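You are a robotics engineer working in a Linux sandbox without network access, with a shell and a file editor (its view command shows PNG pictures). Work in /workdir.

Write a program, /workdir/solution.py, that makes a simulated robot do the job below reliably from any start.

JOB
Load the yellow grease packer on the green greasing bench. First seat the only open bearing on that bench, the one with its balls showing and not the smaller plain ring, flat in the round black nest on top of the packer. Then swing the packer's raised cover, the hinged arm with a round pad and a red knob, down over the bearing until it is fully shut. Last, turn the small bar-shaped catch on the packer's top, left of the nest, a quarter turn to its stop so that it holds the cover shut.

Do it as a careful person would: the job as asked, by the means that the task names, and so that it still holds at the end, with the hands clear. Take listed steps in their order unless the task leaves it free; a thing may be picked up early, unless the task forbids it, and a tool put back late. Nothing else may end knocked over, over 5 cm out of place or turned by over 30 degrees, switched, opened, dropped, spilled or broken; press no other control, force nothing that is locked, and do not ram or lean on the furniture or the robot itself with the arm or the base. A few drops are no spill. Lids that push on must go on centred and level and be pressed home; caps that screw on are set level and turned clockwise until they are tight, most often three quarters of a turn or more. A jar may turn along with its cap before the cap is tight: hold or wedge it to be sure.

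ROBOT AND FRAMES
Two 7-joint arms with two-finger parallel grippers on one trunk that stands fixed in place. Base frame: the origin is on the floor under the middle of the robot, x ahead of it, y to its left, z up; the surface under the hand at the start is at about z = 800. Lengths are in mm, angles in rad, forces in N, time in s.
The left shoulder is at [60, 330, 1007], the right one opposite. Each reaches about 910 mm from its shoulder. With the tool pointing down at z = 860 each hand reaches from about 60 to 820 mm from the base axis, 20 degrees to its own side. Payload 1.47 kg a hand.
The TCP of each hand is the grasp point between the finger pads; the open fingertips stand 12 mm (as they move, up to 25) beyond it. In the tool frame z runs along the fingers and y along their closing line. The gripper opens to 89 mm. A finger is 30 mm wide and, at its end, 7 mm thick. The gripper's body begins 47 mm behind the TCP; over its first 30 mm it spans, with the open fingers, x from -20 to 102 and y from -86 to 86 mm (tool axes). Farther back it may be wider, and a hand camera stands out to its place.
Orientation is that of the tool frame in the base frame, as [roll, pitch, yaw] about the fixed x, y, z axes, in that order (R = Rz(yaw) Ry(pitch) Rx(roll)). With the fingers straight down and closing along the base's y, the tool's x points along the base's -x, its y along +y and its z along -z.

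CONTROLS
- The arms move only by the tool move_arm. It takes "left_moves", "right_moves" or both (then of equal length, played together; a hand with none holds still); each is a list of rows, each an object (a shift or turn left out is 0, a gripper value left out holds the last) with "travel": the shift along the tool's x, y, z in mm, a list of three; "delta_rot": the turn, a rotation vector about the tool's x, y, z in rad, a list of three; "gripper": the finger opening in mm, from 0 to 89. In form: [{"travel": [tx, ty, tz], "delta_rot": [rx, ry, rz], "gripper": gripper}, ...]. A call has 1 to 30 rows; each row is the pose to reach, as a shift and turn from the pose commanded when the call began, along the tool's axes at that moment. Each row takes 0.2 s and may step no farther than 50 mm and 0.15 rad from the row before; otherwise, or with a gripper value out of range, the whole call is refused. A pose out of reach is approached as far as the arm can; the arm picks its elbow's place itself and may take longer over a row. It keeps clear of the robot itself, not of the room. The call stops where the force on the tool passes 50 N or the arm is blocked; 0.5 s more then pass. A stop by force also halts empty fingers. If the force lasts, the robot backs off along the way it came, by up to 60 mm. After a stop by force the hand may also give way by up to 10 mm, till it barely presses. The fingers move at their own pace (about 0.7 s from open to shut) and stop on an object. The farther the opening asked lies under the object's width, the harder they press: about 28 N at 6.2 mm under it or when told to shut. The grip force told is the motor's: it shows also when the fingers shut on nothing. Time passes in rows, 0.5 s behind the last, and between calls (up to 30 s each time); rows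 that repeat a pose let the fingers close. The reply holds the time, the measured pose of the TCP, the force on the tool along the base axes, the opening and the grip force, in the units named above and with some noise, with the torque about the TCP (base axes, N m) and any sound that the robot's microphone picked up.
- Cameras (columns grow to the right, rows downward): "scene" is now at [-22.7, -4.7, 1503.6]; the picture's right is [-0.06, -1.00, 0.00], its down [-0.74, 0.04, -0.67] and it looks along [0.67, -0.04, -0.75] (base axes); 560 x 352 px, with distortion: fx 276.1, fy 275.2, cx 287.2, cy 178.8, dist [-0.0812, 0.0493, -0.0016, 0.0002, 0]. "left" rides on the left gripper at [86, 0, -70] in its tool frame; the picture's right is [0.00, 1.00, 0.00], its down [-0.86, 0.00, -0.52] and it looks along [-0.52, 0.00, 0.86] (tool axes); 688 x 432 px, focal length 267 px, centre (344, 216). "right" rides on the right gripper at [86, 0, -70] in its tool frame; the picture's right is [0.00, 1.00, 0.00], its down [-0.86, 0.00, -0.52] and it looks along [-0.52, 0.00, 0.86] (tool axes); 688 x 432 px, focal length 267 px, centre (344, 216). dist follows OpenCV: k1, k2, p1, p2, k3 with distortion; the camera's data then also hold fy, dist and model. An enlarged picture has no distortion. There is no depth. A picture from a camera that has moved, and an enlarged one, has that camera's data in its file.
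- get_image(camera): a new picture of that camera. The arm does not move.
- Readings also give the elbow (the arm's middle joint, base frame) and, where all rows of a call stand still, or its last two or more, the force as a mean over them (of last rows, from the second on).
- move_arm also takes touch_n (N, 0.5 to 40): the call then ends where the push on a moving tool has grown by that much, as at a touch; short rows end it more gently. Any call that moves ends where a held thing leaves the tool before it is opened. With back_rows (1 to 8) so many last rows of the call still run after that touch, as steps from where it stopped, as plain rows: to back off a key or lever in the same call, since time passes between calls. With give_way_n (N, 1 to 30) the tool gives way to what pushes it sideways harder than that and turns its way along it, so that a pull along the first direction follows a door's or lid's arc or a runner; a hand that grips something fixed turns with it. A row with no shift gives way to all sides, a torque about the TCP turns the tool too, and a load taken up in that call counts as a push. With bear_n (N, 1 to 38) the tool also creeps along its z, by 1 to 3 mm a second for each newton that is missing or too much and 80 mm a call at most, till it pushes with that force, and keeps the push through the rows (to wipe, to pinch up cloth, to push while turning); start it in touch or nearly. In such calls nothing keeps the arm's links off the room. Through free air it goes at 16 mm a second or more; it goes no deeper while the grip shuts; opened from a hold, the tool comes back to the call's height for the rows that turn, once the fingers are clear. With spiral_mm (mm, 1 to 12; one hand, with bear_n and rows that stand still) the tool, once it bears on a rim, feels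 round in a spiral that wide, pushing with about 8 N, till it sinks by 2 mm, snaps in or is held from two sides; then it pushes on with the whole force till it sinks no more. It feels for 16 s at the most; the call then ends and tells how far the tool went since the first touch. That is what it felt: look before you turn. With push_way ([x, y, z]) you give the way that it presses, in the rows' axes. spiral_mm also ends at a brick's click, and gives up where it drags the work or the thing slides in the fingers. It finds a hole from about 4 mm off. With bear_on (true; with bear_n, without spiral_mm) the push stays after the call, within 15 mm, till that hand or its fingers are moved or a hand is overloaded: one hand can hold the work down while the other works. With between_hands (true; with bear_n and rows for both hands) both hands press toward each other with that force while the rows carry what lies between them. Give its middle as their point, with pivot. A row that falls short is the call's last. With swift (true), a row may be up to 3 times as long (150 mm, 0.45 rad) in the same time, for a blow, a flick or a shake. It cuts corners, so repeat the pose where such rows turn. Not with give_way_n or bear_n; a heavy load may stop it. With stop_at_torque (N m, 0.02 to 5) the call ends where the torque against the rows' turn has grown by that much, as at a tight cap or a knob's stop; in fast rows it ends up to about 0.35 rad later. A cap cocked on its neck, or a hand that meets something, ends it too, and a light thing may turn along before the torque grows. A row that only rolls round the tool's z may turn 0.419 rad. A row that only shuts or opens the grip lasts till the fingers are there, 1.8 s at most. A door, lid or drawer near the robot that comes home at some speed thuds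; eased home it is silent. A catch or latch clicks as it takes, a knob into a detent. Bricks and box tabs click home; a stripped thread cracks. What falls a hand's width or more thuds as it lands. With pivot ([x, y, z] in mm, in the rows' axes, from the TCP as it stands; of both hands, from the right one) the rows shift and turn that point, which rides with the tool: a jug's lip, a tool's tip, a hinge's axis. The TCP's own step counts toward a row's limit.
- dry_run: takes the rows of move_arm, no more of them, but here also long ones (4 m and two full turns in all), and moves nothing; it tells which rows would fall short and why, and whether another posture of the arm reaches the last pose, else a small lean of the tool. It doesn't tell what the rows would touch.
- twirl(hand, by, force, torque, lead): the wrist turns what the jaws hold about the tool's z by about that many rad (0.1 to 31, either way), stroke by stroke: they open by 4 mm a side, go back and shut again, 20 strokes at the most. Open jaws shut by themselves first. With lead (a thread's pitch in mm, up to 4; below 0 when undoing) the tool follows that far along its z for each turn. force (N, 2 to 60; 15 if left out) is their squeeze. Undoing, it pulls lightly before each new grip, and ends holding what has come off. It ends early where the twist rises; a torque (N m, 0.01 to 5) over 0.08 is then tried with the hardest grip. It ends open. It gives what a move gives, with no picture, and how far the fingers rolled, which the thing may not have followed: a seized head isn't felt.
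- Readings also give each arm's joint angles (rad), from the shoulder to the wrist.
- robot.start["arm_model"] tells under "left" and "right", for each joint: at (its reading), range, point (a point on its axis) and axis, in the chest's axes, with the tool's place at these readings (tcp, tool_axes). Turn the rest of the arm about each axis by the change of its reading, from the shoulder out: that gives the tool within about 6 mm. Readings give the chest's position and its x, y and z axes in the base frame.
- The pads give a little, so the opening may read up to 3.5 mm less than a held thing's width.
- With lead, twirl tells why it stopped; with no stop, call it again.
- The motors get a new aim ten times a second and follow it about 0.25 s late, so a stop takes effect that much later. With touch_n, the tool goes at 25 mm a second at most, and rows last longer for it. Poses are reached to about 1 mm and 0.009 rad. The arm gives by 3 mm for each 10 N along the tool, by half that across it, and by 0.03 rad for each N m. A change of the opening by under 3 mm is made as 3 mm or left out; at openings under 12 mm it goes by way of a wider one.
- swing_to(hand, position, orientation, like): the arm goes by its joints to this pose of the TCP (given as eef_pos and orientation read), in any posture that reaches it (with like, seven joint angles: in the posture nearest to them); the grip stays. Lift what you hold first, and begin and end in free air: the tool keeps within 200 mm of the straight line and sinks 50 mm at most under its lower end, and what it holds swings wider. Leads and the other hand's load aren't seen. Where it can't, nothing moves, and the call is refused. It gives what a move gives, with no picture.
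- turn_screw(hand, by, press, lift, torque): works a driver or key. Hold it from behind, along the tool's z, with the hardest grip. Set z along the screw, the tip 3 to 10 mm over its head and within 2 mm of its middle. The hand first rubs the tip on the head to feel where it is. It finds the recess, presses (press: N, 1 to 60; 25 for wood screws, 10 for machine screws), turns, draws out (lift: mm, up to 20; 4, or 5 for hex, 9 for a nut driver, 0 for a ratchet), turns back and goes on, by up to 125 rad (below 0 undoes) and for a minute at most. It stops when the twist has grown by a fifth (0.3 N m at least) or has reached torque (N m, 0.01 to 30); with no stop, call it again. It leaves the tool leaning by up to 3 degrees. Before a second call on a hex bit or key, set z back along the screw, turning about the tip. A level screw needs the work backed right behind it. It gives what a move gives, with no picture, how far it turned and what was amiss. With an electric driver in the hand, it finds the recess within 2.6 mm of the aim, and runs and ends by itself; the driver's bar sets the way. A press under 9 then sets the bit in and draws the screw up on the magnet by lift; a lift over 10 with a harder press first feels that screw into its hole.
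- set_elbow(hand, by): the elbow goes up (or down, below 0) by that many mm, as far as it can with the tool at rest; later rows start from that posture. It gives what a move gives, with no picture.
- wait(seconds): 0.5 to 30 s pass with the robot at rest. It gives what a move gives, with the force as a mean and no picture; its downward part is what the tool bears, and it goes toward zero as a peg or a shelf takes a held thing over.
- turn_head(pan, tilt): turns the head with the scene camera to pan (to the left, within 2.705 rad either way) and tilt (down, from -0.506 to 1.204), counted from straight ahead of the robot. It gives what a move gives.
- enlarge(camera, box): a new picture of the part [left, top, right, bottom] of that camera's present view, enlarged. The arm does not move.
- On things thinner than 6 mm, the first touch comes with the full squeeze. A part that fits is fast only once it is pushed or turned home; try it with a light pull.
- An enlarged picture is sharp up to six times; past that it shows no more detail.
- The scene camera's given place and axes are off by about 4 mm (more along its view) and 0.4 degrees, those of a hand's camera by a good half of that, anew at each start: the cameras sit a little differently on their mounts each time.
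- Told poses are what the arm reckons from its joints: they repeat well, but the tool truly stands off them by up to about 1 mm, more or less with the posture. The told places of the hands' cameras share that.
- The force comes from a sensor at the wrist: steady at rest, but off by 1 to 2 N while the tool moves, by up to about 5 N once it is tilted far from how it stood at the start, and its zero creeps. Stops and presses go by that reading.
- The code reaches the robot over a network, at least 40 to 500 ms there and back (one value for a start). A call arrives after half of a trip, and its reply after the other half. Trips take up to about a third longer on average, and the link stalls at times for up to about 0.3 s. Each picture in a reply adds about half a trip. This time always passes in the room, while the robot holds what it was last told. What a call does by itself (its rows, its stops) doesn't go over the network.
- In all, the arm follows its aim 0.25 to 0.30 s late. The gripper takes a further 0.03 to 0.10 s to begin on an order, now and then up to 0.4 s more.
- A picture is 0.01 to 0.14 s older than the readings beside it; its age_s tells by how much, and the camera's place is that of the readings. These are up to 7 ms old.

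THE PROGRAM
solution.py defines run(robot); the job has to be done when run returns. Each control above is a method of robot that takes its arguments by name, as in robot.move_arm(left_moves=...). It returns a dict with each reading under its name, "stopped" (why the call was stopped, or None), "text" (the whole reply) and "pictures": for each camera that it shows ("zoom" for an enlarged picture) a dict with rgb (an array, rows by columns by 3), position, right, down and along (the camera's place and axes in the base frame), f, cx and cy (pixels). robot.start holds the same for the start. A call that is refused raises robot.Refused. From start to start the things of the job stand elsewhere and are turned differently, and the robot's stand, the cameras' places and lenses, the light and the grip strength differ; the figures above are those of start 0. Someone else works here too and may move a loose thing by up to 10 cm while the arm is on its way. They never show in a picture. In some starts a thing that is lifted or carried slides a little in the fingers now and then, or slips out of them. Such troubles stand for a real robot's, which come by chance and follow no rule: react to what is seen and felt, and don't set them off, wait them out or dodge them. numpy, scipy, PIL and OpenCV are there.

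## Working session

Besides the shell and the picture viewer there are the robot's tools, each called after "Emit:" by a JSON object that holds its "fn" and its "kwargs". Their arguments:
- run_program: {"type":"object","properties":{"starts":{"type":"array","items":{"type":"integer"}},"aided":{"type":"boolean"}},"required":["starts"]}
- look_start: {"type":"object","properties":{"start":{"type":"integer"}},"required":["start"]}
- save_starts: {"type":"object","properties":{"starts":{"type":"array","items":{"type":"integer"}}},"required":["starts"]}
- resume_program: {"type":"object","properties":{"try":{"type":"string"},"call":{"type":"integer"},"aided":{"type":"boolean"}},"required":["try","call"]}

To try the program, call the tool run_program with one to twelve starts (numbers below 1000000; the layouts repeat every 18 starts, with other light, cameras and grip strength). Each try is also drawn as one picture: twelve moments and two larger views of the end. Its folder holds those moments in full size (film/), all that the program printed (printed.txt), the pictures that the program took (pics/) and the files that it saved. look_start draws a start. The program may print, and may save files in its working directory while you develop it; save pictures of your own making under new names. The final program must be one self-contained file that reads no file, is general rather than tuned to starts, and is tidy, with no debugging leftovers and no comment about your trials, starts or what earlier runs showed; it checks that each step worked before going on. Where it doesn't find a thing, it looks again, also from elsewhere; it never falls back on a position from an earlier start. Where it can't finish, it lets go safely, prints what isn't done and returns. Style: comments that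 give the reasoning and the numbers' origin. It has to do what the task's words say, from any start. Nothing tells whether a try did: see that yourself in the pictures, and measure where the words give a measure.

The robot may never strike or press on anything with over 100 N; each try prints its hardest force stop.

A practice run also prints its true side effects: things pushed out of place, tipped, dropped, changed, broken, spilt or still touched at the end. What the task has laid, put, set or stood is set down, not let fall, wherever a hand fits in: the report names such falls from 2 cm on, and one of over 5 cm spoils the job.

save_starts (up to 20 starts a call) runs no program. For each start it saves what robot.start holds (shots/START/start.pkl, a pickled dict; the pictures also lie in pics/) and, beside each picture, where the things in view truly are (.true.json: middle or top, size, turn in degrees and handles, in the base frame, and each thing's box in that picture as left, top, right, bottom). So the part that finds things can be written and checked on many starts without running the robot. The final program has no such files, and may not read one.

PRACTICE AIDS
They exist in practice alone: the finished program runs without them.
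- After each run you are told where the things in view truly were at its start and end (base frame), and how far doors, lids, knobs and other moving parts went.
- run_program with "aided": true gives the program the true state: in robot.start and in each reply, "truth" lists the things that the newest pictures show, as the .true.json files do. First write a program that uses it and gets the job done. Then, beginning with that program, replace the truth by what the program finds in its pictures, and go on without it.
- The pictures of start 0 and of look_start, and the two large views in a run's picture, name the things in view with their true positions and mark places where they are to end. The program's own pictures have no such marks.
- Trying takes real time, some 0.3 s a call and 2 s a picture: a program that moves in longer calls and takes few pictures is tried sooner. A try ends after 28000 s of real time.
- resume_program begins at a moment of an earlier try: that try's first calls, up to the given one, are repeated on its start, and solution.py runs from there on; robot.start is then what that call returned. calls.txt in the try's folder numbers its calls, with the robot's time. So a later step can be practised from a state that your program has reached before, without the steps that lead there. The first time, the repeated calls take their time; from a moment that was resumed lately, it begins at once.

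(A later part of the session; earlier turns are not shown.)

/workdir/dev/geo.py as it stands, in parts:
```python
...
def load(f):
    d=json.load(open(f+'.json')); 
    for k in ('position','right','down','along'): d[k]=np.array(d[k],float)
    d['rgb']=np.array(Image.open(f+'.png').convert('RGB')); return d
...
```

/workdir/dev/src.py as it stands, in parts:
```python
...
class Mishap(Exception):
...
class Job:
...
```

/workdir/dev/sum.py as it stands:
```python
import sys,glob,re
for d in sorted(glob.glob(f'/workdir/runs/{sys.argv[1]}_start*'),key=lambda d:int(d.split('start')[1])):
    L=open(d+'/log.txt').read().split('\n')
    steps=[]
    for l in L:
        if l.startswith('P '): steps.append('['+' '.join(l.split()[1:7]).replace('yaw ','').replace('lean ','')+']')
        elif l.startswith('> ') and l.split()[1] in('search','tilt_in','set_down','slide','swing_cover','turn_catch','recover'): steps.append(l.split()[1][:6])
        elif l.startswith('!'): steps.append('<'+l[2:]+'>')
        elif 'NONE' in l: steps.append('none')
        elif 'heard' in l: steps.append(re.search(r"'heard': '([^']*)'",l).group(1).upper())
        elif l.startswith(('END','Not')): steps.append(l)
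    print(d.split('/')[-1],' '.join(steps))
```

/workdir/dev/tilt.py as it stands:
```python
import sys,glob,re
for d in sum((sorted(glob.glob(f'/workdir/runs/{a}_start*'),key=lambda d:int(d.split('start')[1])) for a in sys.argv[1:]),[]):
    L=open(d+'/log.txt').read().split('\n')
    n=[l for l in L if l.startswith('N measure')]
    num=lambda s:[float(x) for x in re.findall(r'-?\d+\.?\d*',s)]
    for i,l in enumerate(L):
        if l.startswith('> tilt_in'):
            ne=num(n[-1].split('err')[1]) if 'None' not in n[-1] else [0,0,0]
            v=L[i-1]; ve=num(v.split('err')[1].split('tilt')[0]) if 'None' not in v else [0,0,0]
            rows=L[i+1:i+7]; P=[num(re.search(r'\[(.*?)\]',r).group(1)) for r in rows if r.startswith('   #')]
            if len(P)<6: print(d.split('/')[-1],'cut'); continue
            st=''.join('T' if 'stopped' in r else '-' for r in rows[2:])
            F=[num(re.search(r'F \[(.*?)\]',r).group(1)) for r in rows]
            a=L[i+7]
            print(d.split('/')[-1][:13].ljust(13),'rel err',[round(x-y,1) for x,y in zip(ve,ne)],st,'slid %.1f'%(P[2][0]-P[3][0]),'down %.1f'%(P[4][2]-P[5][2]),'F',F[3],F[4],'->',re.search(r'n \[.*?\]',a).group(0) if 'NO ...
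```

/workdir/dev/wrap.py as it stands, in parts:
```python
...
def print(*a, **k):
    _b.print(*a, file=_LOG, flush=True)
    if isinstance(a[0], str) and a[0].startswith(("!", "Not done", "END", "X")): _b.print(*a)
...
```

Emit:
{"fn": "run_program", "kwargs": {"starts": [19,23,22,24,26,31,25,35]}}

```text
start 19: the program ran to its end; ended at 117 s after 58 calls; force stops 0; side effects: none; picture: runs/024_start19/film.png
truly, at the start (base frame, mm): open bearing middle [282.0, -45.0, 808.0], turned -159.0 degrees; grease packer nest top [615.0, -25.0, 868.0], turned -90.0 degrees; grease packer clamp middle [741.0, -25.0, 1009.0], turned to 95.0 degrees (shut 0.0, open 95.0); grease packer catch middle [571.0, 28.0, 922.0], turned to 90.0 degrees (shut 0.0, open 90.0); shrink freezer power switch middle [510.0, 240.0, 1000.0], turned to 90.0 degrees (shut 0.0, open 90.0); grease pump lever middle [640.0, -200.0, 1024.0], turned to -0.0 degrees (shut 0.0, open 50.0)
truly, at the end (base frame, mm): open bearing middle [615.0, -25.0, 876.0], turned -163.0 degrees; grease packer nest top [615.0, -25.0, 868.0], turned -90.0 degrees; grease packer clamp middle [617.0, -25.0, 902.0], turned to 0.2 degrees (shut 0.0, open 95.0); grease packer catch middle [580.0, 19.0, 922.0], turned to 0.0 degrees (shut 0.0, open 90.0); shrink freezer door middle [527.0, 460.0, 990.0], turned to 0.0 degrees (shut 0.0, open 115.0); shrink freezer power switch middle [510.0, 240.0, 1000.0], turned to 90.0 degrees (shut 0.0, open 90.0); grease rag middle [360.0, -298.0, 801.0], its own corners [[270.0, -232.0, 801.0], [271.0, -233.0, 803.0], [466.0, -272.0, 802.0], [466.0, -269.0, 801.0]], 53% lying open; steel ball middle [670.0, -400.0, 1028.0], turned 90.0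 degrees; steel ball middle [670.0, -400.0, 1014.0], turned 90.0 degrees; steel ball middle [670.0, -400.0, 1000.0], turned 90.0 degrees; steel ball middle [670.0, -400.0, 986.0], turned 90.0 degrees; inner ring middle [370.0, 197.0, 808.0], turned 78.0 degrees; ball dispenser plunger middle [629.0, -400.0, 918.0], slid to -0.0 (shut 0.0, open 23.0); steel ball middle [670.0, -400.0, 972.0], turned 90.0 degrees
truly, parts that move: grease packer clamp turns from 0 (shut) to 95 (open) degrees: 95 at the start, 0.2 to 95 on the way, 0.2 at the end; grease packer catch turns from 0 (shut) to 90 (open) degrees: 90 at the start, -0 to 90 on the way, 0 at the end; shrink freezer power switch turns from 0 (shut) to 90 (open) degrees: 90 at the start, 90 to 90 on the way, 90 at the end; grease pump lever turns from 0 (shut) to 50 (open) degrees: -0 at the start, -0 to -0 on the way, -0 at the end; shrink freezer door turns from 0 (shut) to 115 (open) degrees: 0 at the start, 0 to 0 on the way, 0 at the end; ball dispenser plunger slides from 0 (shut) to 23 (open) mm: -0 at the start, -0 to -0 on the way, -0 at the end; inner ring turns from 0 (shut) to 360 (open) degrees: -0 at the start, -0 to -0 on the way, -0 at the end; inner ring turns from 0 (shut) to 360 (open) degrees: 0 at the start, 0 to 0 on the way, 0 at the end
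END t 117.2

start 23: the program ran to its end; ended at 146 s after 80 calls; force stops 0; side effects: none; picture: runs/024_start23/film.png
truly, at the start (base frame, mm): open bearing middle [451.0, 377.0, 808.0], turned 178.0 degrees; grease packer nest top [615.0, -25.0, 868.0], turned -90.0 degrees; grease packer clamp middle [741.0, -25.0, 1009.0], turned to 95.0 degrees (shut 0.0, open 95.0); grease packer catch middle [571.0, 28.0, 922.0], turned to 90.0 degrees (shut 0.0, open 90.0); shrink freezer power switch middle [510.0, 240.0, 1000.0], turned to 90.0 degrees (shut 0.0, open 90.0); grease pump lever middle [640.0, -200.0, 1024.0], turned to -0.0 degrees (shut 0.0, open 50.0); shrink freezer door middle [527.0, 460.0, 990.0], turned to 0.0 degrees (shut 0.0, open 115.0)
truly, at the end (base frame, mm): open bearing middle [615.0, -24.0, 876.0], turned 131.0 degrees; grease packer nest top [615.0, -25.0, 868.0], turned -90.0 degrees; grease packer clamp middle [617.0, -25.0, 902.0], turned to 0.2 degrees (shut 0.0, open 95.0); grease packer catch middle [580.0, 19.0, 922.0], turned to 0.0 degrees (shut 0.0, open 90.0); shrink freezer door middle [527.0, 460.0, 990.0], turned to 0.0 degrees (shut 0.0, open 115.0); shrink freezer power switch middle [510.0, 240.0, 1000.0], turned to 90.0 degrees (shut 0.0, open 90.0); inner ring middle [370.0, 312.0, 808.0], turned 78.0 degrees; grease rag middle [360.0, -298.0, 801.0], its own corners [[270.0, -232.0, 801.0], [271.0, -233.0, 803.0], [466.0, -272.0, 802.0], [466.0, -269.0, 801.0]], 53% lying open; steel ball middle [670.0, -400.0, 1028.0], turned 90.0 degrees; steel ball middle [670.0, -400.0, 1014.0], turned 90.0 degrees; steel ball middle [670.0, -400.0, 1000.0], turned 90.0 degrees; steel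 ball middle [670.0, -400.0, 986.0], turned 90.0 degrees; ball dispenser plunger middle [629.0, -400.0, 918.0], slid to -0.0 (shut 0.0, open 23.0)
truly, parts that move: grease packer clamp turns from 0 (shut) to 95 (open) degrees: 95 at the start, 0.2 to 95 on the way, 0.2 at the end; grease packer catch turns from 0 (shut) to 90 (open) degrees: 90 at the start, 0 to 90 on the way, 0 at the end; shrink freezer power switch turns from 0 (shut) to 90 (open) degrees: 90 at the start, 90 to 90 on the way, 90 at the end; grease pump lever turns from 0 (shut) to 50 (open) degrees: -0 at the start, -0 to -0 on the way, -0 at the end; shrink freezer door turns from 0 (shut) to 115 (open) degrees: 0 at the start, 0 to 0 on the way, 0 at the end; inner ring turns from 0 (shut) to 360 (open) degrees: 0 at the start, 0 to 0 on the way, 0 at the end; ball dispenser plunger slides from 0 (shut) to 23 (open) mm: -0 at the start, -0 to -0 on the way, -0 at the end; ball dispenser reset button slides from 0 (shut) to 4 (open) mm: -0 at the start, -0 to -0 on the way, -0 at the end
END t 145.4

start 22: the program ran to its end; ended at 109 s after 58 calls; force stops 0; side effects: none; picture: runs/024_start22/film.png
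truly, at the start (base frame, mm): open bearing middle [375.0, -160.0, 808.0], turned 163.0 degrees; grease packer nest top [665.0, -25.0, 868.0], turned -90.0 degrees; grease packer clamp middle [791.0, -25.0, 1009.0], turned to 95.0 degrees (shut 0.0, open 95.0); grease packer catch middle [621.0, 28.0, 922.0], turned to 90.0 degrees (shut 0.0, open 90.0); grease pump lever middle [690.0, -200.0, 1024.0], turned to -0.0 degrees (shut 0.0, open 50.0); shrink freezer power switch middle [560.0, 240.0, 1000.0], turned to 90.0 degrees (shut 0.0, open 90.0); inner ring middle [375.0, -160.0, 808.0], turned to 0.0 degrees (shut 0.0, open 360.0)
truly, at the end (base frame, mm): open bearing middle [665.0, -25.0, 876.0], turned 167.0 degrees; grease packer nest top [665.0, -25.0, 868.0], turned -90.0 degrees; grease packer clamp middle [667.0, -25.0, 902.0], turned to 0.2 degrees (shut 0.0, open 95.0); grease packer catch middle [630.0, 19.0, 922.0], turned to 0.0 degrees (shut 0.0, open 90.0); shrink freezer door middle [578.0, 460.0, 990.0], turned to 0.0 degrees (shut 0.0, open 115.0); shrink freezer power switch middle [560.0, 240.0, 1000.0], turned to 90.0 degrees (shut 0.0, open 90.0); grease rag middle [410.0, -298.0, 801.0], its own corners [[320.0, -232.0, 801.0], [321.0, -233.0, 803.0], [516.0, -272.0, 802.0], [516.0, -269.0, 801.0]], 53% lying open
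truly, parts that move: grease packer clamp turns from 0 (shut) to 95 (open) degrees: 95 at the start, 0.2 to 95 on the way, 0.2 at the end; grease packer catch turns from 0 (shut) to 90 (open) degrees: 90 at the start, -0 to 90 on the way, 0 at the end; grease pump lever turns from 0 (shut) to 50 (open) degrees: -0 at the start, -0 to -0 on the way, -0 at the end; shrink freezer power switch turns from 0 (shut) to 90 (open) degrees: 90 at the start, 90 to 90 on the way, 90 at the end; inner ring turns from 0 (shut) to 360 (open) degrees: 0 at the start, -0.8 to 0 on the way, -0.8 at the end; shrink freezer door turns from 0 (shut) to 115 (open) degrees: 0 at the start, 0 to 0 on the way, 0 at the end; inner ring turns from 0 (shut) to 360 (open) degrees: 0 at the start, 0 to 0 on the way, 0 at the end; ball dispenser plunger slides from 0 (shut) to 23 (open) mm: -0 at the start, -0 to -0 on the way, -0 at the end
END t 109.0

start 24: the program ran to its end; ended at 142 s after 73 calls; force stops 0; side effects: none; picture: runs/024_start24/film.png
truly, at the start (base frame, mm): open bearing middle [528.0, 228.0, 808.0], turned 16.0 degrees; grease packer nest top [665.0, -25.0, 868.0], turned -90.0 degrees; grease packer clamp middle [791.0, -25.0, 1009.0], turned to 95.0 degrees (shut 0.0, open 95.0); grease packer catch middle [621.0, 28.0, 922.0], turned to 90.0 degrees (shut 0.0, open 90.0); shrink freezer power switch middle [560.0, 240.0, 1000.0], turned to 90.0 degrees (shut 0.0, open 90.0); grease pump lever middle [690.0, -200.0, 1024.0], turned to -0.0 degrees (shut 0.0, open 50.0); grease rag middle [410.0, -298.0, 801.0], its own corners [[320.0, -232.0, 801.0], [321.0, -233.0, 803.0], [516.0, -272.0, 802.0], [516.0, -269.0, 801.0]], 53%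 lying open; inner ring middle [420.0, 277.0, 808.0], turned 78.0 degrees; shrink freezer door middle [578.0, 460.0, 990.0], turned to 0.0 degrees (shut 0.0, open 115.0); inner ring middle [528.0, 228.0, 808.0], turned to 0.0 degrees (shut 0.0, open 360.0)
truly, at the end (base frame, mm): open bearing middle [664.0, -25.0, 876.0], turned -9.0 degrees; grease packer nest top [665.0, -25.0, 868.0], turned -90.0 degrees; grease packer clamp middle [667.0, -25.0, 902.0], turned to 0.2 degrees (shut 0.0, open 95.0); grease packer catch middle [630.0, 19.0, 922.0], turned to 0.0 degrees (shut 0.0, open 90.0); shrink freezer door middle [578.0, 460.0, 990.0], turned to 0.0 degrees (shut 0.0, open 115.0); shrink freezer power switch middle [560.0, 240.0, 1000.0], turned to 90.0 degrees (shut 0.0, open 90.0); grease rag middle [410.0, -298.0, 801.0], its own corners [[320.0, -232.0, 801.0], [321.0, -233.0, 803.0], [516.0, -272.0, 802.0], [516.0, -269.0, 801.0]], 53% lying open; inner ring middle [420.0, 277.0, 808.0], turned 78.0 degrees
truly, parts that move: grease packer clamp turns from 0 (shut) to 95 (open) degrees: 95 at the start, 0.2 to 95 on the way, 0.2 at the end; grease packer catch turns from 0 (shut) to 90 (open) degrees: 90 at the start, 0 to 90 on the way, 0 at the end; shrink freezer power switch turns from 0 (shut) to 90 (open) degrees: 90 at the start, 90 to 90 on the way, 90 at the end; grease pump lever turns from 0 (shut) to 50 (open) degrees: -0 at the start, -0 to -0 on the way, -0 at the end; shrink freezer door turns from 0 (shut) to 115 (open) degrees: 0 at the start, 0 to 0 on the way, 0 at the end; inner ring turns from 0 (shut) to 360 (open) degrees: 0 at the start, 0 to 0 on the way, -0 at the end; inner ring turns from 0 (shut) to 360 (open) degrees: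 0 at the start, 0 to 2.1 on the way, 2.1 at the end; ball dispenser plunger slides from 0 (shut) to 23 (open) mm: -0 at the start, -0 to -0 on the way, -0 at the end
END t 142.3

start 26: the program ran to its end; ended at 144 s after 75 calls; force stops 0; side effects: none; picture: runs/024_start26/film.png
truly, at the start (base frame, mm): open bearing middle [378.0, -21.0, 808.0], turned -80.0 degrees; grease packer nest top [615.0, -25.0, 868.0], turned -90.0 degrees; grease packer clamp middle [741.0, -25.0, 1009.0], turned to 95.0 degrees (shut 0.0, open 95.0); grease packer catch middle [571.0, 28.0, 922.0], turned to 90.0 degrees (shut 0.0, open 90.0); shrink freezer power switch middle [510.0, 240.0, 1000.0], turned to 90.0 degrees (shut 0.0, open 90.0); grease pump lever middle [640.0, -200.0, 1024.0], turned to -0.0 degrees (shut 0.0, open 50.0); inner ring middle [378.0, -21.0, 808.0], turned to 0.0 degrees (shut 0.0, open 360.0); shrink freezer door middle [527.0, 460.0, 990.0], turned to 0.0 degrees (shut 0.0, open 115.0); grease rag middle [360.0, -298.0, 801.0], its own corners [[270.0, -232.0, 801.0], [271.0, -233.0, 803.0], [466.0, -272.0, 802.0], [466.0, -269.0, 801.0]], 53% lying open; steel ball middle [670.0, -400.0, 1028.0], turned 90.0 degrees; steel ball middle [670.0, -400.0, 1014.0], turned 90.0 degrees
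truly, at the end (base frame, mm): open bearing middle [614.0, -25.0, 876.0], turned -73.0 degrees; grease packer nest top [615.0, -25.0, 868.0], turned -90.0 degrees; grease packer clamp middle [617.0, -25.0, 902.0], turned to 0.2 degrees (shut 0.0, open 95.0); grease packer catch middle [580.0, 19.0, 922.0], turned to -0.0 degrees (shut 0.0, open 90.0); shrink freezer door middle [527.0, 460.0, 990.0], turned to 0.0 degrees (shut 0.0, open 115.0); shrink freezer power switch middle [510.0, 240.0, 1000.0], turned to 90.0 degrees (shut 0.0, open 90.0); grease rag middle [360.0, -298.0, 801.0], its own corners [[270.0, -232.0, 801.0], [271.0, -233.0, 803.0], [466.0, -272.0, 802.0], [466.0, -269.0, 801.0]], 53% lying open; inner ring middle [370.0, 242.0, 808.0], turned 78.0 degrees; steel ball middle [670.0, -400.0, 1028.0], turned 90.0 degrees; steel ball middle [670.0, -400.0, 1014.0], turned 90.0 degrees; steel ball middle [670.0, -400.0, 1000.0], turned 90.0 degrees; steel ball middle [670.0, -400.0, 986.0], turned 90.0 degrees; ball dispenser plunger middle [629.0, -400.0, 918.0], slid to -0.0 (shut 0.0, open 23.0)
truly, parts that move: grease packer clamp turns from 0 (shut) to 95 (open) degrees: 95 at the start, 0.2 to 95 on the way, 0.2 at the end; grease packer catch turns from 0 (shut) to 90 (open) degrees: 90 at the start, -0 to 90 on the way, -0 at the end; shrink freezer power switch turns from 0 (shut) to 90 (open) degrees: 90 at the start, 90 to 90 on the way, 90 at the end; grease pump lever turns from 0 (shut) to 50 (open) degrees: -0 at the start, -0 to -0 on the way, -0 at the end; inner ring turns from 0 (shut) to 360 (open) degrees: 0 at the start, 0 to 2 on the way, 2 at the end; shrink freezer door turns from 0 (shut) to 115 (open) degrees: 0 at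 the start, 0 to 0 on the way, 0 at the end; inner ring turns from 0 (shut) to 360 (open) degrees: 0 at the start, 0 to 0 on the way, 0 at the end; ball dispenser plunger slides from 0 (shut) to 23 (open) mm: -0 at the start, -0 to -0 on the way, -0 at the end
! seat: the bearing slipped out of the fingers
! advance: the bearing slipped out of the fingers
END t 143.9

start 31: the program ran to its end; ended at 110 s after 58 calls; force stops 0; side effects: none; picture: runs/024_start31/film.png
truly, at the start (base frame, mm): open bearing middle [313.0, -74.0, 808.0], turned 162.0 degrees; grease packer nest top [615.0, -75.0, 868.0], turned -90.0 degrees; grease packer clamp middle [741.0, -75.0, 1009.0], turned to 95.0 degrees (shut 0.0, open 95.0); grease packer catch middle [571.0, -22.0, 922.0], turned to 90.0 degrees (shut 0.0, open 90.0); shrink freezer power switch middle [510.0, 190.0, 1000.0], turned to 90.0 degrees (shut 0.0, open 90.0); grease pump lever middle [640.0, -250.0, 1024.0], turned to -0.0 degrees (shut 0.0, open 50.0); inner ring middle [287.0, 90.0, 808.0], turned 78.0 degrees; shrink freezer door middle [528.0, 410.0, 990.0], turned to 0.0 degrees (shut 0.0, open 115.0); inner ring middle [313.0, -74.0, 808.0], turned to -0.0 degrees (shut 0.0, open 360.0)
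truly, at the end (base frame, mm): open bearing middle [614.0, -75.0, 876.0], turned 162.0 degrees; grease packer nest top [615.0, -75.0, 868.0], turned -90.0 degrees; grease packer clamp middle [617.0, -75.0, 902.0], turned to 0.2 degrees (shut 0.0, open 95.0); grease packer catch middle [580.0, -31.0, 922.0], turned to 0.0 degrees (shut 0.0, open 90.0); shrink freezer door middle [528.0, 410.0, 990.0], turned to 0.0 degrees (shut 0.0, open 115.0); shrink freezer power switch middle [510.0, 190.0, 1000.0], turned to 90.0 degrees (shut 0.0, open 90.0); grease rag middle [360.0, -348.0, 801.0], its own corners [[270.0, -282.0, 801.0], [271.0, -283.0, 803.0], [466.0, -322.0, 802.0], [466.0, -319.0, 801.0]], 53% lying open; steel ball middle [670.0, -450.0, 1028.0], turned 90.0 degrees; steel ball middle [670.0, -450.0, 1014.0], turned 90.0 degrees; grease pump lever middle [640.0, -250.0, 1024.0], turned to -0.0 degrees (shut 0.0, open 50.0); steel ball middle [670.0, -450.0, 1000.0], turned 90.0 degrees; steel ball middle [670.0, -450.0, 986.0], turned 90.0 degrees; ball dispenser plunger middle [629.0, -450.0, 918.0], slid to -0.0 (shut 0.0, open 23.0)
truly, parts that move: grease packer clamp turns from 0 (shut) to 95 (open) degrees: 95 at the start, 0.2 to 95 on the way, 0.2 at the end; grease packer catch turns from 0 (shut) to 90 (open) degrees: 90 at the start, -0 to 90 on the way, 0 at the end; shrink freezer power switch turns from 0 (shut) to 90 (open) degrees: 90 at the start, 90 to 90 on the way, 90 at the end; grease pump lever turns from 0 (shut) to 50 (open) degrees: -0 at the start, -0 to -0 on the way, -0 at the end; shrink freezer door turns from 0 (shut) to 115 (open) degrees: 0 at the start, 0 to 0 on the way, 0 at the end; inner ring turns from 0 (shut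) to 360 (open) degrees: -0 at the start, -0 to -0 on the way, 0 at the end; ball dispenser plunger slides from 0 (shut) to 23 (open) mm: -0 at the start, -0 to -0 on the way, -0 at the end; inner ring turns from 0 (shut) to 360 (open) degrees: -0 at the start, -1.6 to -0 on the way, -1.6 at the end
END t 109.5

start 25: the program ran to its end; ended at 164 s after 84 calls; force stops 0; side effects: none; picture: runs/024_start25/film.png
truly, at the start (base frame, mm): open bearing middle [660.0, 143.0, 808.0], turned 155.0 degrees; grease packer nest top [615.0, -25.0, 868.0], turned -90.0 degrees; grease packer clamp middle [741.0, -25.0, 1009.0], turned to 95.0 degrees (shut 0.0, open 95.0); grease packer catch middle [571.0, 28.0, 922.0], turned to 90.0 degrees (shut 0.0, open 90.0); shrink freezer power switch middle [510.0, 240.0, 1000.0], turned to 90.0 degrees (shut 0.0, open 90.0); grease pump lever middle [640.0, -200.0, 1024.0], turned to -0.0 degrees (shut 0.0, open 50.0)
truly, at the end (base frame, mm): open bearing middle [615.0, -25.0, 876.0], turned 95.0 degrees; grease packer nest top [615.0, -25.0, 868.0], turned -90.0 degrees; grease packer clamp middle [617.0, -25.0, 902.0], turned to 0.2 degrees (shut 0.0, open 95.0); grease packer catch middle [580.0, 19.0, 922.0], turned to 0.0 degrees (shut 0.0, open 90.0); shrink freezer door middle [528.0, 460.0, 990.0], turned to 0.0 degrees (shut 0.0, open 115.0); shrink freezer power switch middle [510.0, 240.0, 1000.0], turned to 90.0 degrees (shut 0.0, open 90.0); grease rag middle [360.0, -298.0, 801.0], its own corners [[270.0, -232.0, 801.0], [271.0, -233.0, 803.0], [466.0, -272.0, 802.0], [466.0, -269.0, 801.0]], 53% lying open; steel ball middle [670.0, -400.0, 1028.0], turned 90.0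 degrees; steel ball middle [670.0, -400.0, 1014.0], turned 90.0 degrees; steel ball middle [670.0, -400.0, 1000.0], turned 90.0 degrees; steel ball middle [670.0, -400.0, 986.0], turned 90.0 degrees; ball dispenser plunger middle [629.0, -400.0, 918.0], slid to -0.0 (shut 0.0, open 23.0)
truly, parts that move: grease packer clamp turns from 0 (shut) to 95 (open) degrees: 95 at the start, 0.2 to 95 on the way, 0.2 at the end; grease packer catch turns from 0 (shut) to 90 (open) degrees: 90 at the start, 0 to 90 on the way, 0 at the end; shrink freezer power switch turns from 0 (shut) to 90 (open) degrees: 90 at the start, 90 to 90 on the way, 90 at the end; grease pump lever turns from 0 (shut) to 50 (open) degrees: -0 at the start, -0 to -0 on the way, -0 at the end; shrink freezer door turns from 0 (shut) to 115 (open) degrees: 0 at the start, 0 to 0 on the way, 0 at the end; ball dispenser plunger slides from 0 (shut) to 23 (open) mm: -0 at the start, -0 to -0 on the way, -0 at the end; inner ring turns from 0 (shut) to 360 (open) degrees: 0 at the start, 0 to 0 on the way, 0 at the end; inner ring turns from 0 (shut) to 360 (open) degrees: 6 at the start, 6 to 6 on the way, 6 at the end
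END t 163.8

start 35: the program ran to its end; ended at 103 s after 58 calls; force stops 0; side effects: none; picture: runs/024_start35/film.png
truly, at the start (base frame, mm): open bearing middle [468.0, 4.0, 808.0], turned 62.0 degrees; grease packer nest top [615.0, -25.0, 868.0], turned -90.0 degrees; grease packer clamp middle [741.0, -25.0, 1009.0], turned to 95.0 degrees (shut 0.0, open 95.0); grease packer catch middle [571.0, 28.0, 922.0], turned to 90.0 degrees (shut 0.0, open 90.0); grease pump lever middle [640.0, -200.0, 1024.0], turned to -0.0 degrees (shut 0.0, open 50.0); shrink freezer power switch middle [510.0, 240.0, 1000.0], turned to 90.0 degrees (shut 0.0, open 90.0)
truly, at the end (base frame, mm): open bearing middle [614.0, -25.0, 876.0], turned 66.0 degrees; grease packer nest top [615.0, -25.0, 868.0], turned -90.0 degrees; grease packer clamp middle [617.0, -25.0, 902.0], turned to 0.2 degrees (shut 0.0, open 95.0); grease packer catch middle [580.0, 19.0, 922.0], turned to -0.0 degrees (shut 0.0, open 90.0); shrink freezer door middle [528.0, 460.0, 990.0], turned to 0.0 degrees (shut 0.0, open 115.0); shrink freezer power switch middle [510.0, 240.0, 1000.0], turned to 90.0 degrees (shut 0.0, open 90.0); grease rag middle [360.0, -298.0, 801.0], its own corners [[270.0, -232.0, 801.0], [271.0, -233.0, 803.0], [466.0, -272.0, 802.0], [466.0, -269.0, 801.0]], 53% lying open; steel ball middle [670.0, -400.0, 1028.0], turned 90.0 degrees; steel ball middle [670.0, -400.0, 1014.0], turned 90.0 degrees; steel ball middle [670.0, -400.0, 1000.0], turned 90.0 degrees; steel ball middle [670.0, -400.0, 986.0], turned 90.0 degrees; ball dispenser plunger middle [629.0, -400.0, 918.0], slid to -0.0 (shut 0.0, open 23.0); steel ball middle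 [670.0, -400.0, 972.0], turned 90.0 degrees
truly, parts that move: grease packer clamp turns from 0 (shut) to 95 (open) degrees: 95 at the start, 0.2 to 95 on the way, 0.2 at the end; grease packer catch turns from 0 (shut) to 90 (open) degrees: 90 at the start, 0 to 90 on the way, -0 at the end; grease pump lever turns from 0 (shut) to 50 (open) degrees: -0 at the start, -0 to -0 on the way, -0 at the end; shrink freezer power switch turns from 0 (shut) to 90 (open) degrees: 90 at the start, 90 to 90 on the way, 90 at the end; shrink freezer door turns from 0 (shut) to 115 (open) degrees: 0 at the start, 0 to 0 on the way, 0 at the end; ball dispenser plunger slides from 0 (shut) to 23 (open) mm: -0 at the start, -0 to -0 on the way, -0 at the end; inner ring turns from 0 (shut) to 360 (open) degrees: -0 at the start, -0 to -0 on the way, 0 at the end; inner ring turns from 0 (shut) to 360 (open) degrees: 0 at the start, 0 to 0 on the way, 0 at the end
END t 102.7
```

```bash
cd /workdir && python3 dev/sum.py 024; python3 dev/tilt.py 024; grep -n -B8 -A14 "slipped" runs/024_start26/log.txt | cut -c1-260 | head -60
```

```text
024_start19 search [seat right -0.15 0.00] tilt_i swing_ turn_c CLICK END t 117.2
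024_start22 search [seat right -0.15 0.00] tilt_i swing_ turn_c CLICK END t 109.0
024_start23 search [relay left 0.45 0.60] set_do none [seat left -0.15 0.00] tilt_i tilt_i swing_ turn_c CLICK END t 145.4
024_start24 search [relay right 0.00 0.60] set_do [seat right -0.15 0.00] tilt_i swing_ turn_c CLICK END t 142.3
024_start25 search [slide right 0.30 0.50] slide [relay right 0.75 0.00] set_do [seat left -0.15 0.00] tilt_i swing_ turn_c CLICK END t 163.8
024_start26 search [seat right -0.15 0.00] <seat: the bearing slipped out of the fingers> <advance: the bearing slipped out of the fingers> recove search [seat right -0.15 0.00] tilt_i swing_ turn_c CLICK END t 143.9
024_start31 search [seat right -0.15 0.00] tilt_i swing_ turn_c CLICK END t 109.5
024_start35 search [seat right -0.30 0.00] tilt_i swing_ turn_c CLICK END t 102.7
024_start19   rel err [0, 0, 0] -T-T slid 1.5 down 4.1 F [0.8, -0.1, -1.7] [2.3, 0.1, -2.4] -> n [-0.009, 0.004]  None
024_start22   rel err [0, 0, 0] -T-- slid 1.2 down 5.3 F [0.6, -0.4, -1.6] [2.4, -1.4, -1.9] -> n [-0.027, 0.004]  None
024_start23   rel err [0, 0, 0] ---T slid 6.0 down 0.3 F [0.3, 0.1, -1.7] [0.4, -0.7, 0.9] -> n [0.015, 0.007]  None
024_start23   rel err [0, 0, 0] -T-- slid 0.5 down 5.2 F [0.9, -0.7, -1.7] [0.9, -1.5, -1.2] -> n [-0.007, 0.013]  None
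024_start24   rel err [0, 0, 0] -T-- slid 2.2 down 4.6 F [1.3, -0.1, -1.9] [1.4, 0.1, -1.9] -> n [-0.019, 0.012]  None
024_start25   rel err [0, 0, 0] -T-- slid 1.1 down 4.9 F [1.2, -0.1, -2.5] [3.7, -0.9, -2.3] -> n [-0.034, 0.009]  None
024_start26   rel err [0, 0, 0] -T-T slid 3.1 down 5.0 F [0.5, -0.3, -1.5] [2.0, -0.1, -1.4] -> n [-0.028, 0.009]  None
024_start31   rel err [0, 0, 0] -T-- slid 2.7 down 5.4 F [1.8, -0.2, -1.2] [1.7, -0.4, -1.8] -> n [-0.017, 0.006]  None
024_start35   rel err [0, 0, 0] -T-T slid 3.1 down 4.6 F [0.6, -0.3, -1.3] [2.1, -1.2, -0.8] -> n [-0.013, 0.014]  None
19-   #17 t25.4 r n7 [380.1 -18.8 829.1] [-0.0, 2.99] F [ 0.1  0.2 -0.1] w 76.0 j3,7 -0.555 -2.325 {'touch_n': 5}  
20-> pick_up #17 t25
21-   #18 t27.2 r n3 [380.1 -18.9 829.3] [-0.0, 2.99] F [ 0.5 -0.5  0.2] w 58.9 j3,7 -0.555 -2.325   
22-   #19 t28.4 r n2 [379.5 -19.  861.5] [-0.0, 3.0] F [ 0.1  0.5 -1.8] w 58.9 j3,7 -0.56 -2.265   
23-> seat #19 t28
24-   #20 t30.4 r n5 [496.7 -57.7 858.7] [0.0, 2.92] F [ 0.   0.1 -1.9] w 58.9 j3,7 -0.611 -2.538   
25-   #21 t31.8 r n3 [496.2 -57.8 923. ] [-0.0, 2.92] F [ 0.   0.  -2.1] w 58.9 j3,7 -0.621 -2.478   
26-   #22 t33.6 r n8 [600.9 -47.9 922.8] [-0.0, 2.92] F [0.  0.3 0.1] w 49.9 j3,7 -0.588 -2.642  stopped in row 5 (right hand): the held thing left the tool; the commanded pose is now the measured one 
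27:! seat: the bearing slipped out of the fingers
28:! advance: the bearing slipped out of the fingers
29-> recover #22 t34
30-   #23 t35.3 r n3 [601.  -47.5 922.9] [-0.0, 2.92] F [ 0.  -0.2 -0.3] w 67.9 j3,7 -0.588 -2.642   
31-   #24 t36.5 r n2 [601.  -47.9 982.2] [-0.0, 2.92] F [ 0.1  0.  -0.3] w 67.9 j3,7 -0.581 -2.615   
32-> search #24 t36
33-   #25 t42.1 r n24 [ 269.9 -420.  1181.1] [0.0, 2.24] F [-0.1  0.   0.2] w 67.9 j3,7 -0.464 -1.915   
34-V #28 bearing [383.7 -34.1 807.2] n [-0.005, 0.005] [0.92] d806 err None tilt None
35-R ring [-249.3  252.9]
36-> advance #28 t43
37-P seat right yaw -0.15 lean 0.00 [-232.8  -10.9   29. ] cpu 0.1
38-   #29 t48.2 r n14 [382.1 -32.6 919.9] [-0.0, 3.0] F [0.2 0.3 0.1] w 76.0 j3,7 -0.635 -2.224   
39-V #31 bearing [380.5 -22.9 814.5] n [-0.009, 0.004] [0.93] d196 err None tilt None
40-R ring [-249.3  252.9]
41-   #32 t50.3 r n2 [381.  -23.1 858.6] [0.0, 3.0] F [ 0.1 -0.1 -0.4] w 76.0 j3,7 -0.611 -2.285   
42-V #33 bearing [380.7 -23.  815.1] n [-0.005, 0.001] [0.95] d144 err None tilt None
```

View /workdir/runs/024_start26/film.png

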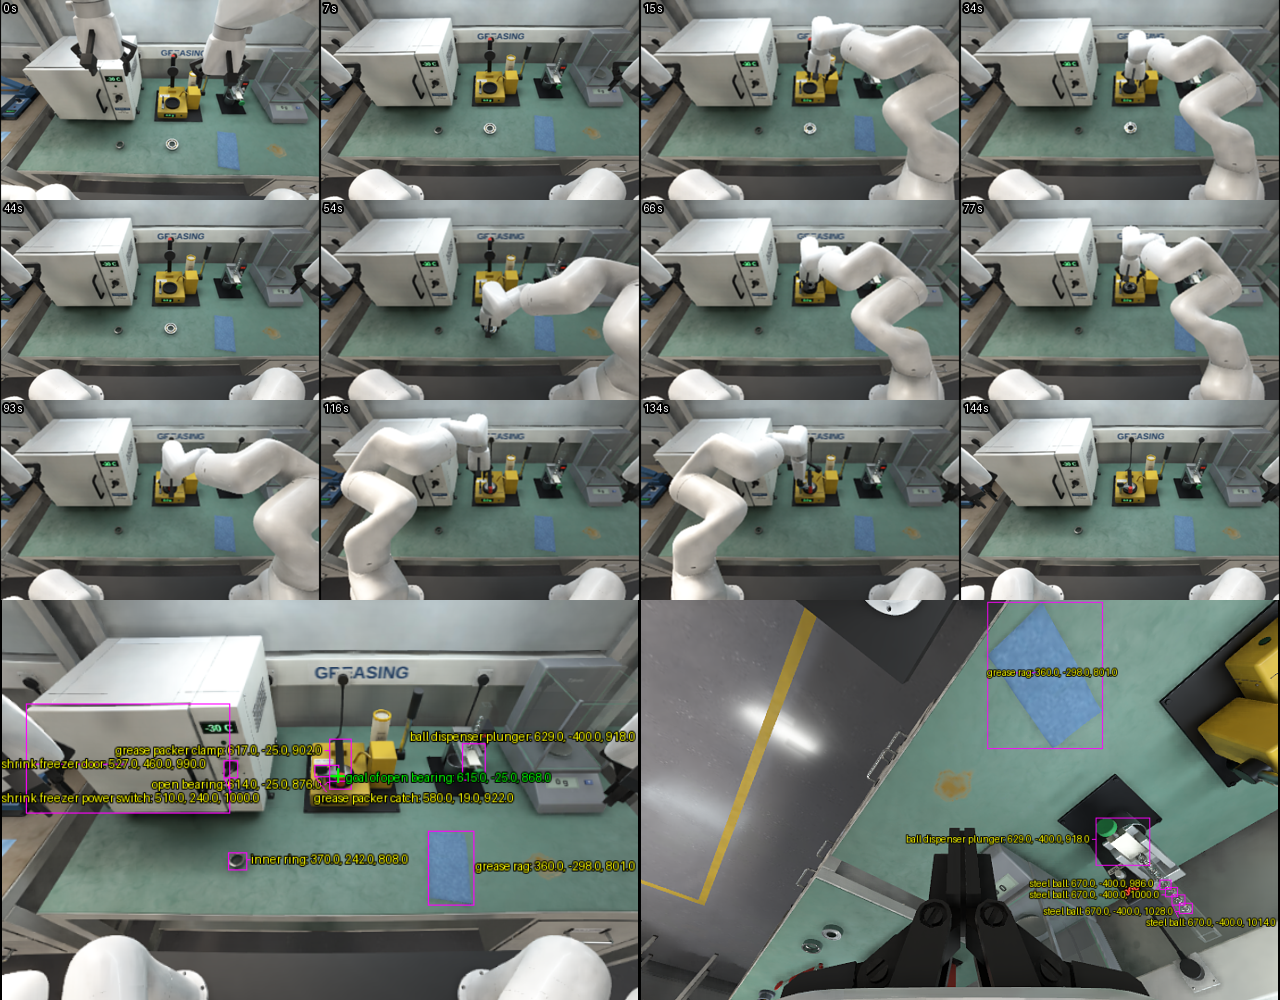

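```bash
cd /workdir && ls runs/024_start26 runs/024_start26/film; cat runs/024_start26/calls.txt | sed -n 15,30p | cut -c1-300; cat runs/024_start26/printed.txt; grep -n -B4 -A14 "! seat" runs/020_start7/log.txt | cut -c1-250
```

```text
runs/024_start26:
calls.txt
film
film.png
log.txt
looks.pkl
pics
printed.txt
solution.py

runs/024_start26/film:
00_0s.png
01_7s.png
02_15s.png
03_34s.png
04_44s.png
05_54s.png
06_66s.png
07_77s.png
08_93s.png
09_116s.png
10_134s.png
11_144s.png
15 22.8 s move_arm
16 23.1 s enlarge
17 25.4 s move_arm
18 27.2 s move_arm
19 28.4 s move_arm
20 30.4 s move_arm
21 31.8 s move_arm
22 33.6 s move_arm
23 35.3 s move_arm
24 36.5 s move_arm
25 42.1 s move_arm
26 43.3 s turn_head
27 43.5 s get_image
28 44.1 s enlarge
29 48.2 s move_arm
30 48.4 s get_image
! seat: the bearing slipped out of the fingers
! advance: the bearing slipped out of the fingers
END t 143.9
56-   #43 t78.9 l n3 [386.6 -24.8 829.8] [-0.0, 2.99] F [ 0.  -0.4  0.3] w 60.1 j3,7 -0.243 -2.536   
57-   #44 t80.0 l n2 [386.4 -24.7 861.6] [-0.0, 2.99] F [ 0.3 -0.1 -2. ] w 60.1 j3,7 -0.241 -2.515   
58-> seat #44 t80
59-   #45 t81.6 l n5 [498.4 -59.2 860.4] [-0.0, 2.93] F [ 0.5  0.  -0.2] w 49.7 j3,7 -0.272 -2.735  stopped in row 5 (left hand): the held thing left the tool; the commanded pose is now the measured one 
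60:! seat: the bearing slipped out of the fingers
61-! advance: the bearing slipped out of the fingers
62-> recover #45 t82
63-   #46 t83.1 l n3 [498.4 -59.2 860.3] [-0.0, 2.93] F [0.2 0.1 0.1] w 67.6 j3,7 -0.272 -2.733   
64-   #47 t84.1 l n2 [498.1 -59.  919.4] [-0.0, 2.93] F [ 0.4  0.2 -0.1] w 67.6 j3,7 -0.267 -2.712   
65-> search #47 t84
66-   #48 t89.0 l n17 [ 271.   419.3 1180.4] [0.0, -2.24] F [0.2 0.1 0.2] w 67.6 j3,7 -0.403 -2.096   
67-V #51 bearing [471.9 -49.5 809.8] n [-0.001, -0.005] [0.88] d853 err [ 2.9  0.6 -6.2] tilt 0
68-R ring [-156.9  165.2]
69-> advance #51 t90
70-P seat left yaw -0.15 lean 0.00 [-146.2  -24.6   29. ] cpu 0.1
71-   #52 t95.8 l n17 [470.6 -49.4 920. ] [0.0, 2.99] F [0.  0.1 0.2] w 75.7 j3,7 -0.293 -2.621   
72-V #53 bearing [472.1 -49.7 813.1] n [0.005, 0.002] [0.88] d197 err [ 3.1  0.3 -2.9] tilt 0
73-R ring [-156.9  165.2]
74-   #54 t97.3 l n2 [472.  -49.8 859.2] [0.0, 2.99] F [ 0.   0.  -0.2] w 75.7 j3,7 -0.264 -2.632   
```

```bash
cd /workdir && grep -h -m2 "^V" runs/024_*/log.txt | grep -E "d[6-9][0-9][0-9]|d1[0-9]{3}|NONE" | cut -c1-200; cat > dev/exp_blind.py <<'EOF'

_loc = Job.locate
def _blind(self, camera, picture, grids):
    if camera == "scene": return None
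    return _loc(self, camera, picture, grids)
Job.locate = _blind
def _stop(self): raise Mishap("X stop here")
Job.shut_cover = _stop
EOF
cat dev/src.py dev/wrap.py dev/exp_blind.py > solution.py; python3 - <<'EOF'
import json,glob
for i in range(18):
    T=[]
    for f in glob.glob(f'/workdir/shots/{i}/pics/*.true.json'): T+=json.load(open(f))['things']
    N=[t for t in T if t['name']=='grease packer nest'][0]['top']
    B=[t for t in T if t['name']=='open bearing' and t['centre'][1]>-850][0]['centre']
    print(i,N[:2],[B[0]-N[0],B[1]-N[1]])
EOF
```

```text
V #7 bearing [275.1 -46.3 809.2] n [0.002, -0.005] [0.96] d756 err None tilt None
V #7 bearing [ 373.9 -158.5  810.9] n [-0.002, 0.002] [0.92] d813 err None tilt None
V #7 bearing [465.4 380.7 812.2] n [-0.015, -0.001] [0.9] d927 err None tilt None
V #7 bearing [533.7 225.6 805.9] n [-0.011, 0.013] [0.8] d920 err None tilt None
V #7 bearing [673.5 143.8 792.5] n [-0.002, 0.012] [0.85] d1001 err None tilt None
V #7 bearing [384.  -30.2 805.9] n [-0.011, 0.007] [0.93] d807 err None tilt None
V #7 bearing [318.4 -76.4 806.9] n [0.0, -0.008] [0.95] d778 err None tilt None
V #7 bearing [471.1  -3.8 809.5] n [-0.002, 0.005] [0.91] d851 err None tilt None
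0 [615.0, -25.0] [-345.0, 23.0]
1 [615.0, -25.0] [-333.0, -20.0]
2 [615.0, -25.0] [-119.0, -7.0]
3 [615.0, -75.0] [-314.0, 66.0]
4 [665.0, -25.0] [-290.0, -135.0]
5 [615.0, -25.0] [-164.0, 402.0]
6 [665.0, -25.0] [-137.0, 253.0]
7 [615.0, -25.0] [45.0, 168.0]
8 [615.0, -25.0] [-237.0, 4.0]
9 [615.0, 25.0] [-252.0, -104.0]
10 [565.0, -25.0] [-318.0, -153.0]
11 [615.0, 25.0] [-169.0, -7.0]
12 [615.0, -25.0] [-167.0, 130.0]
13 [615.0, -75.0] [-302.0, 1.0]
14 [565.0, -25.0] [-269.0, -137.0]
15 [665.0, 25.0] [-140.0, 25.0]
16 [565.0, 25.0] [-156.0, 219.0]
17 [615.0, -25.0] [-147.0, 29.0]
```

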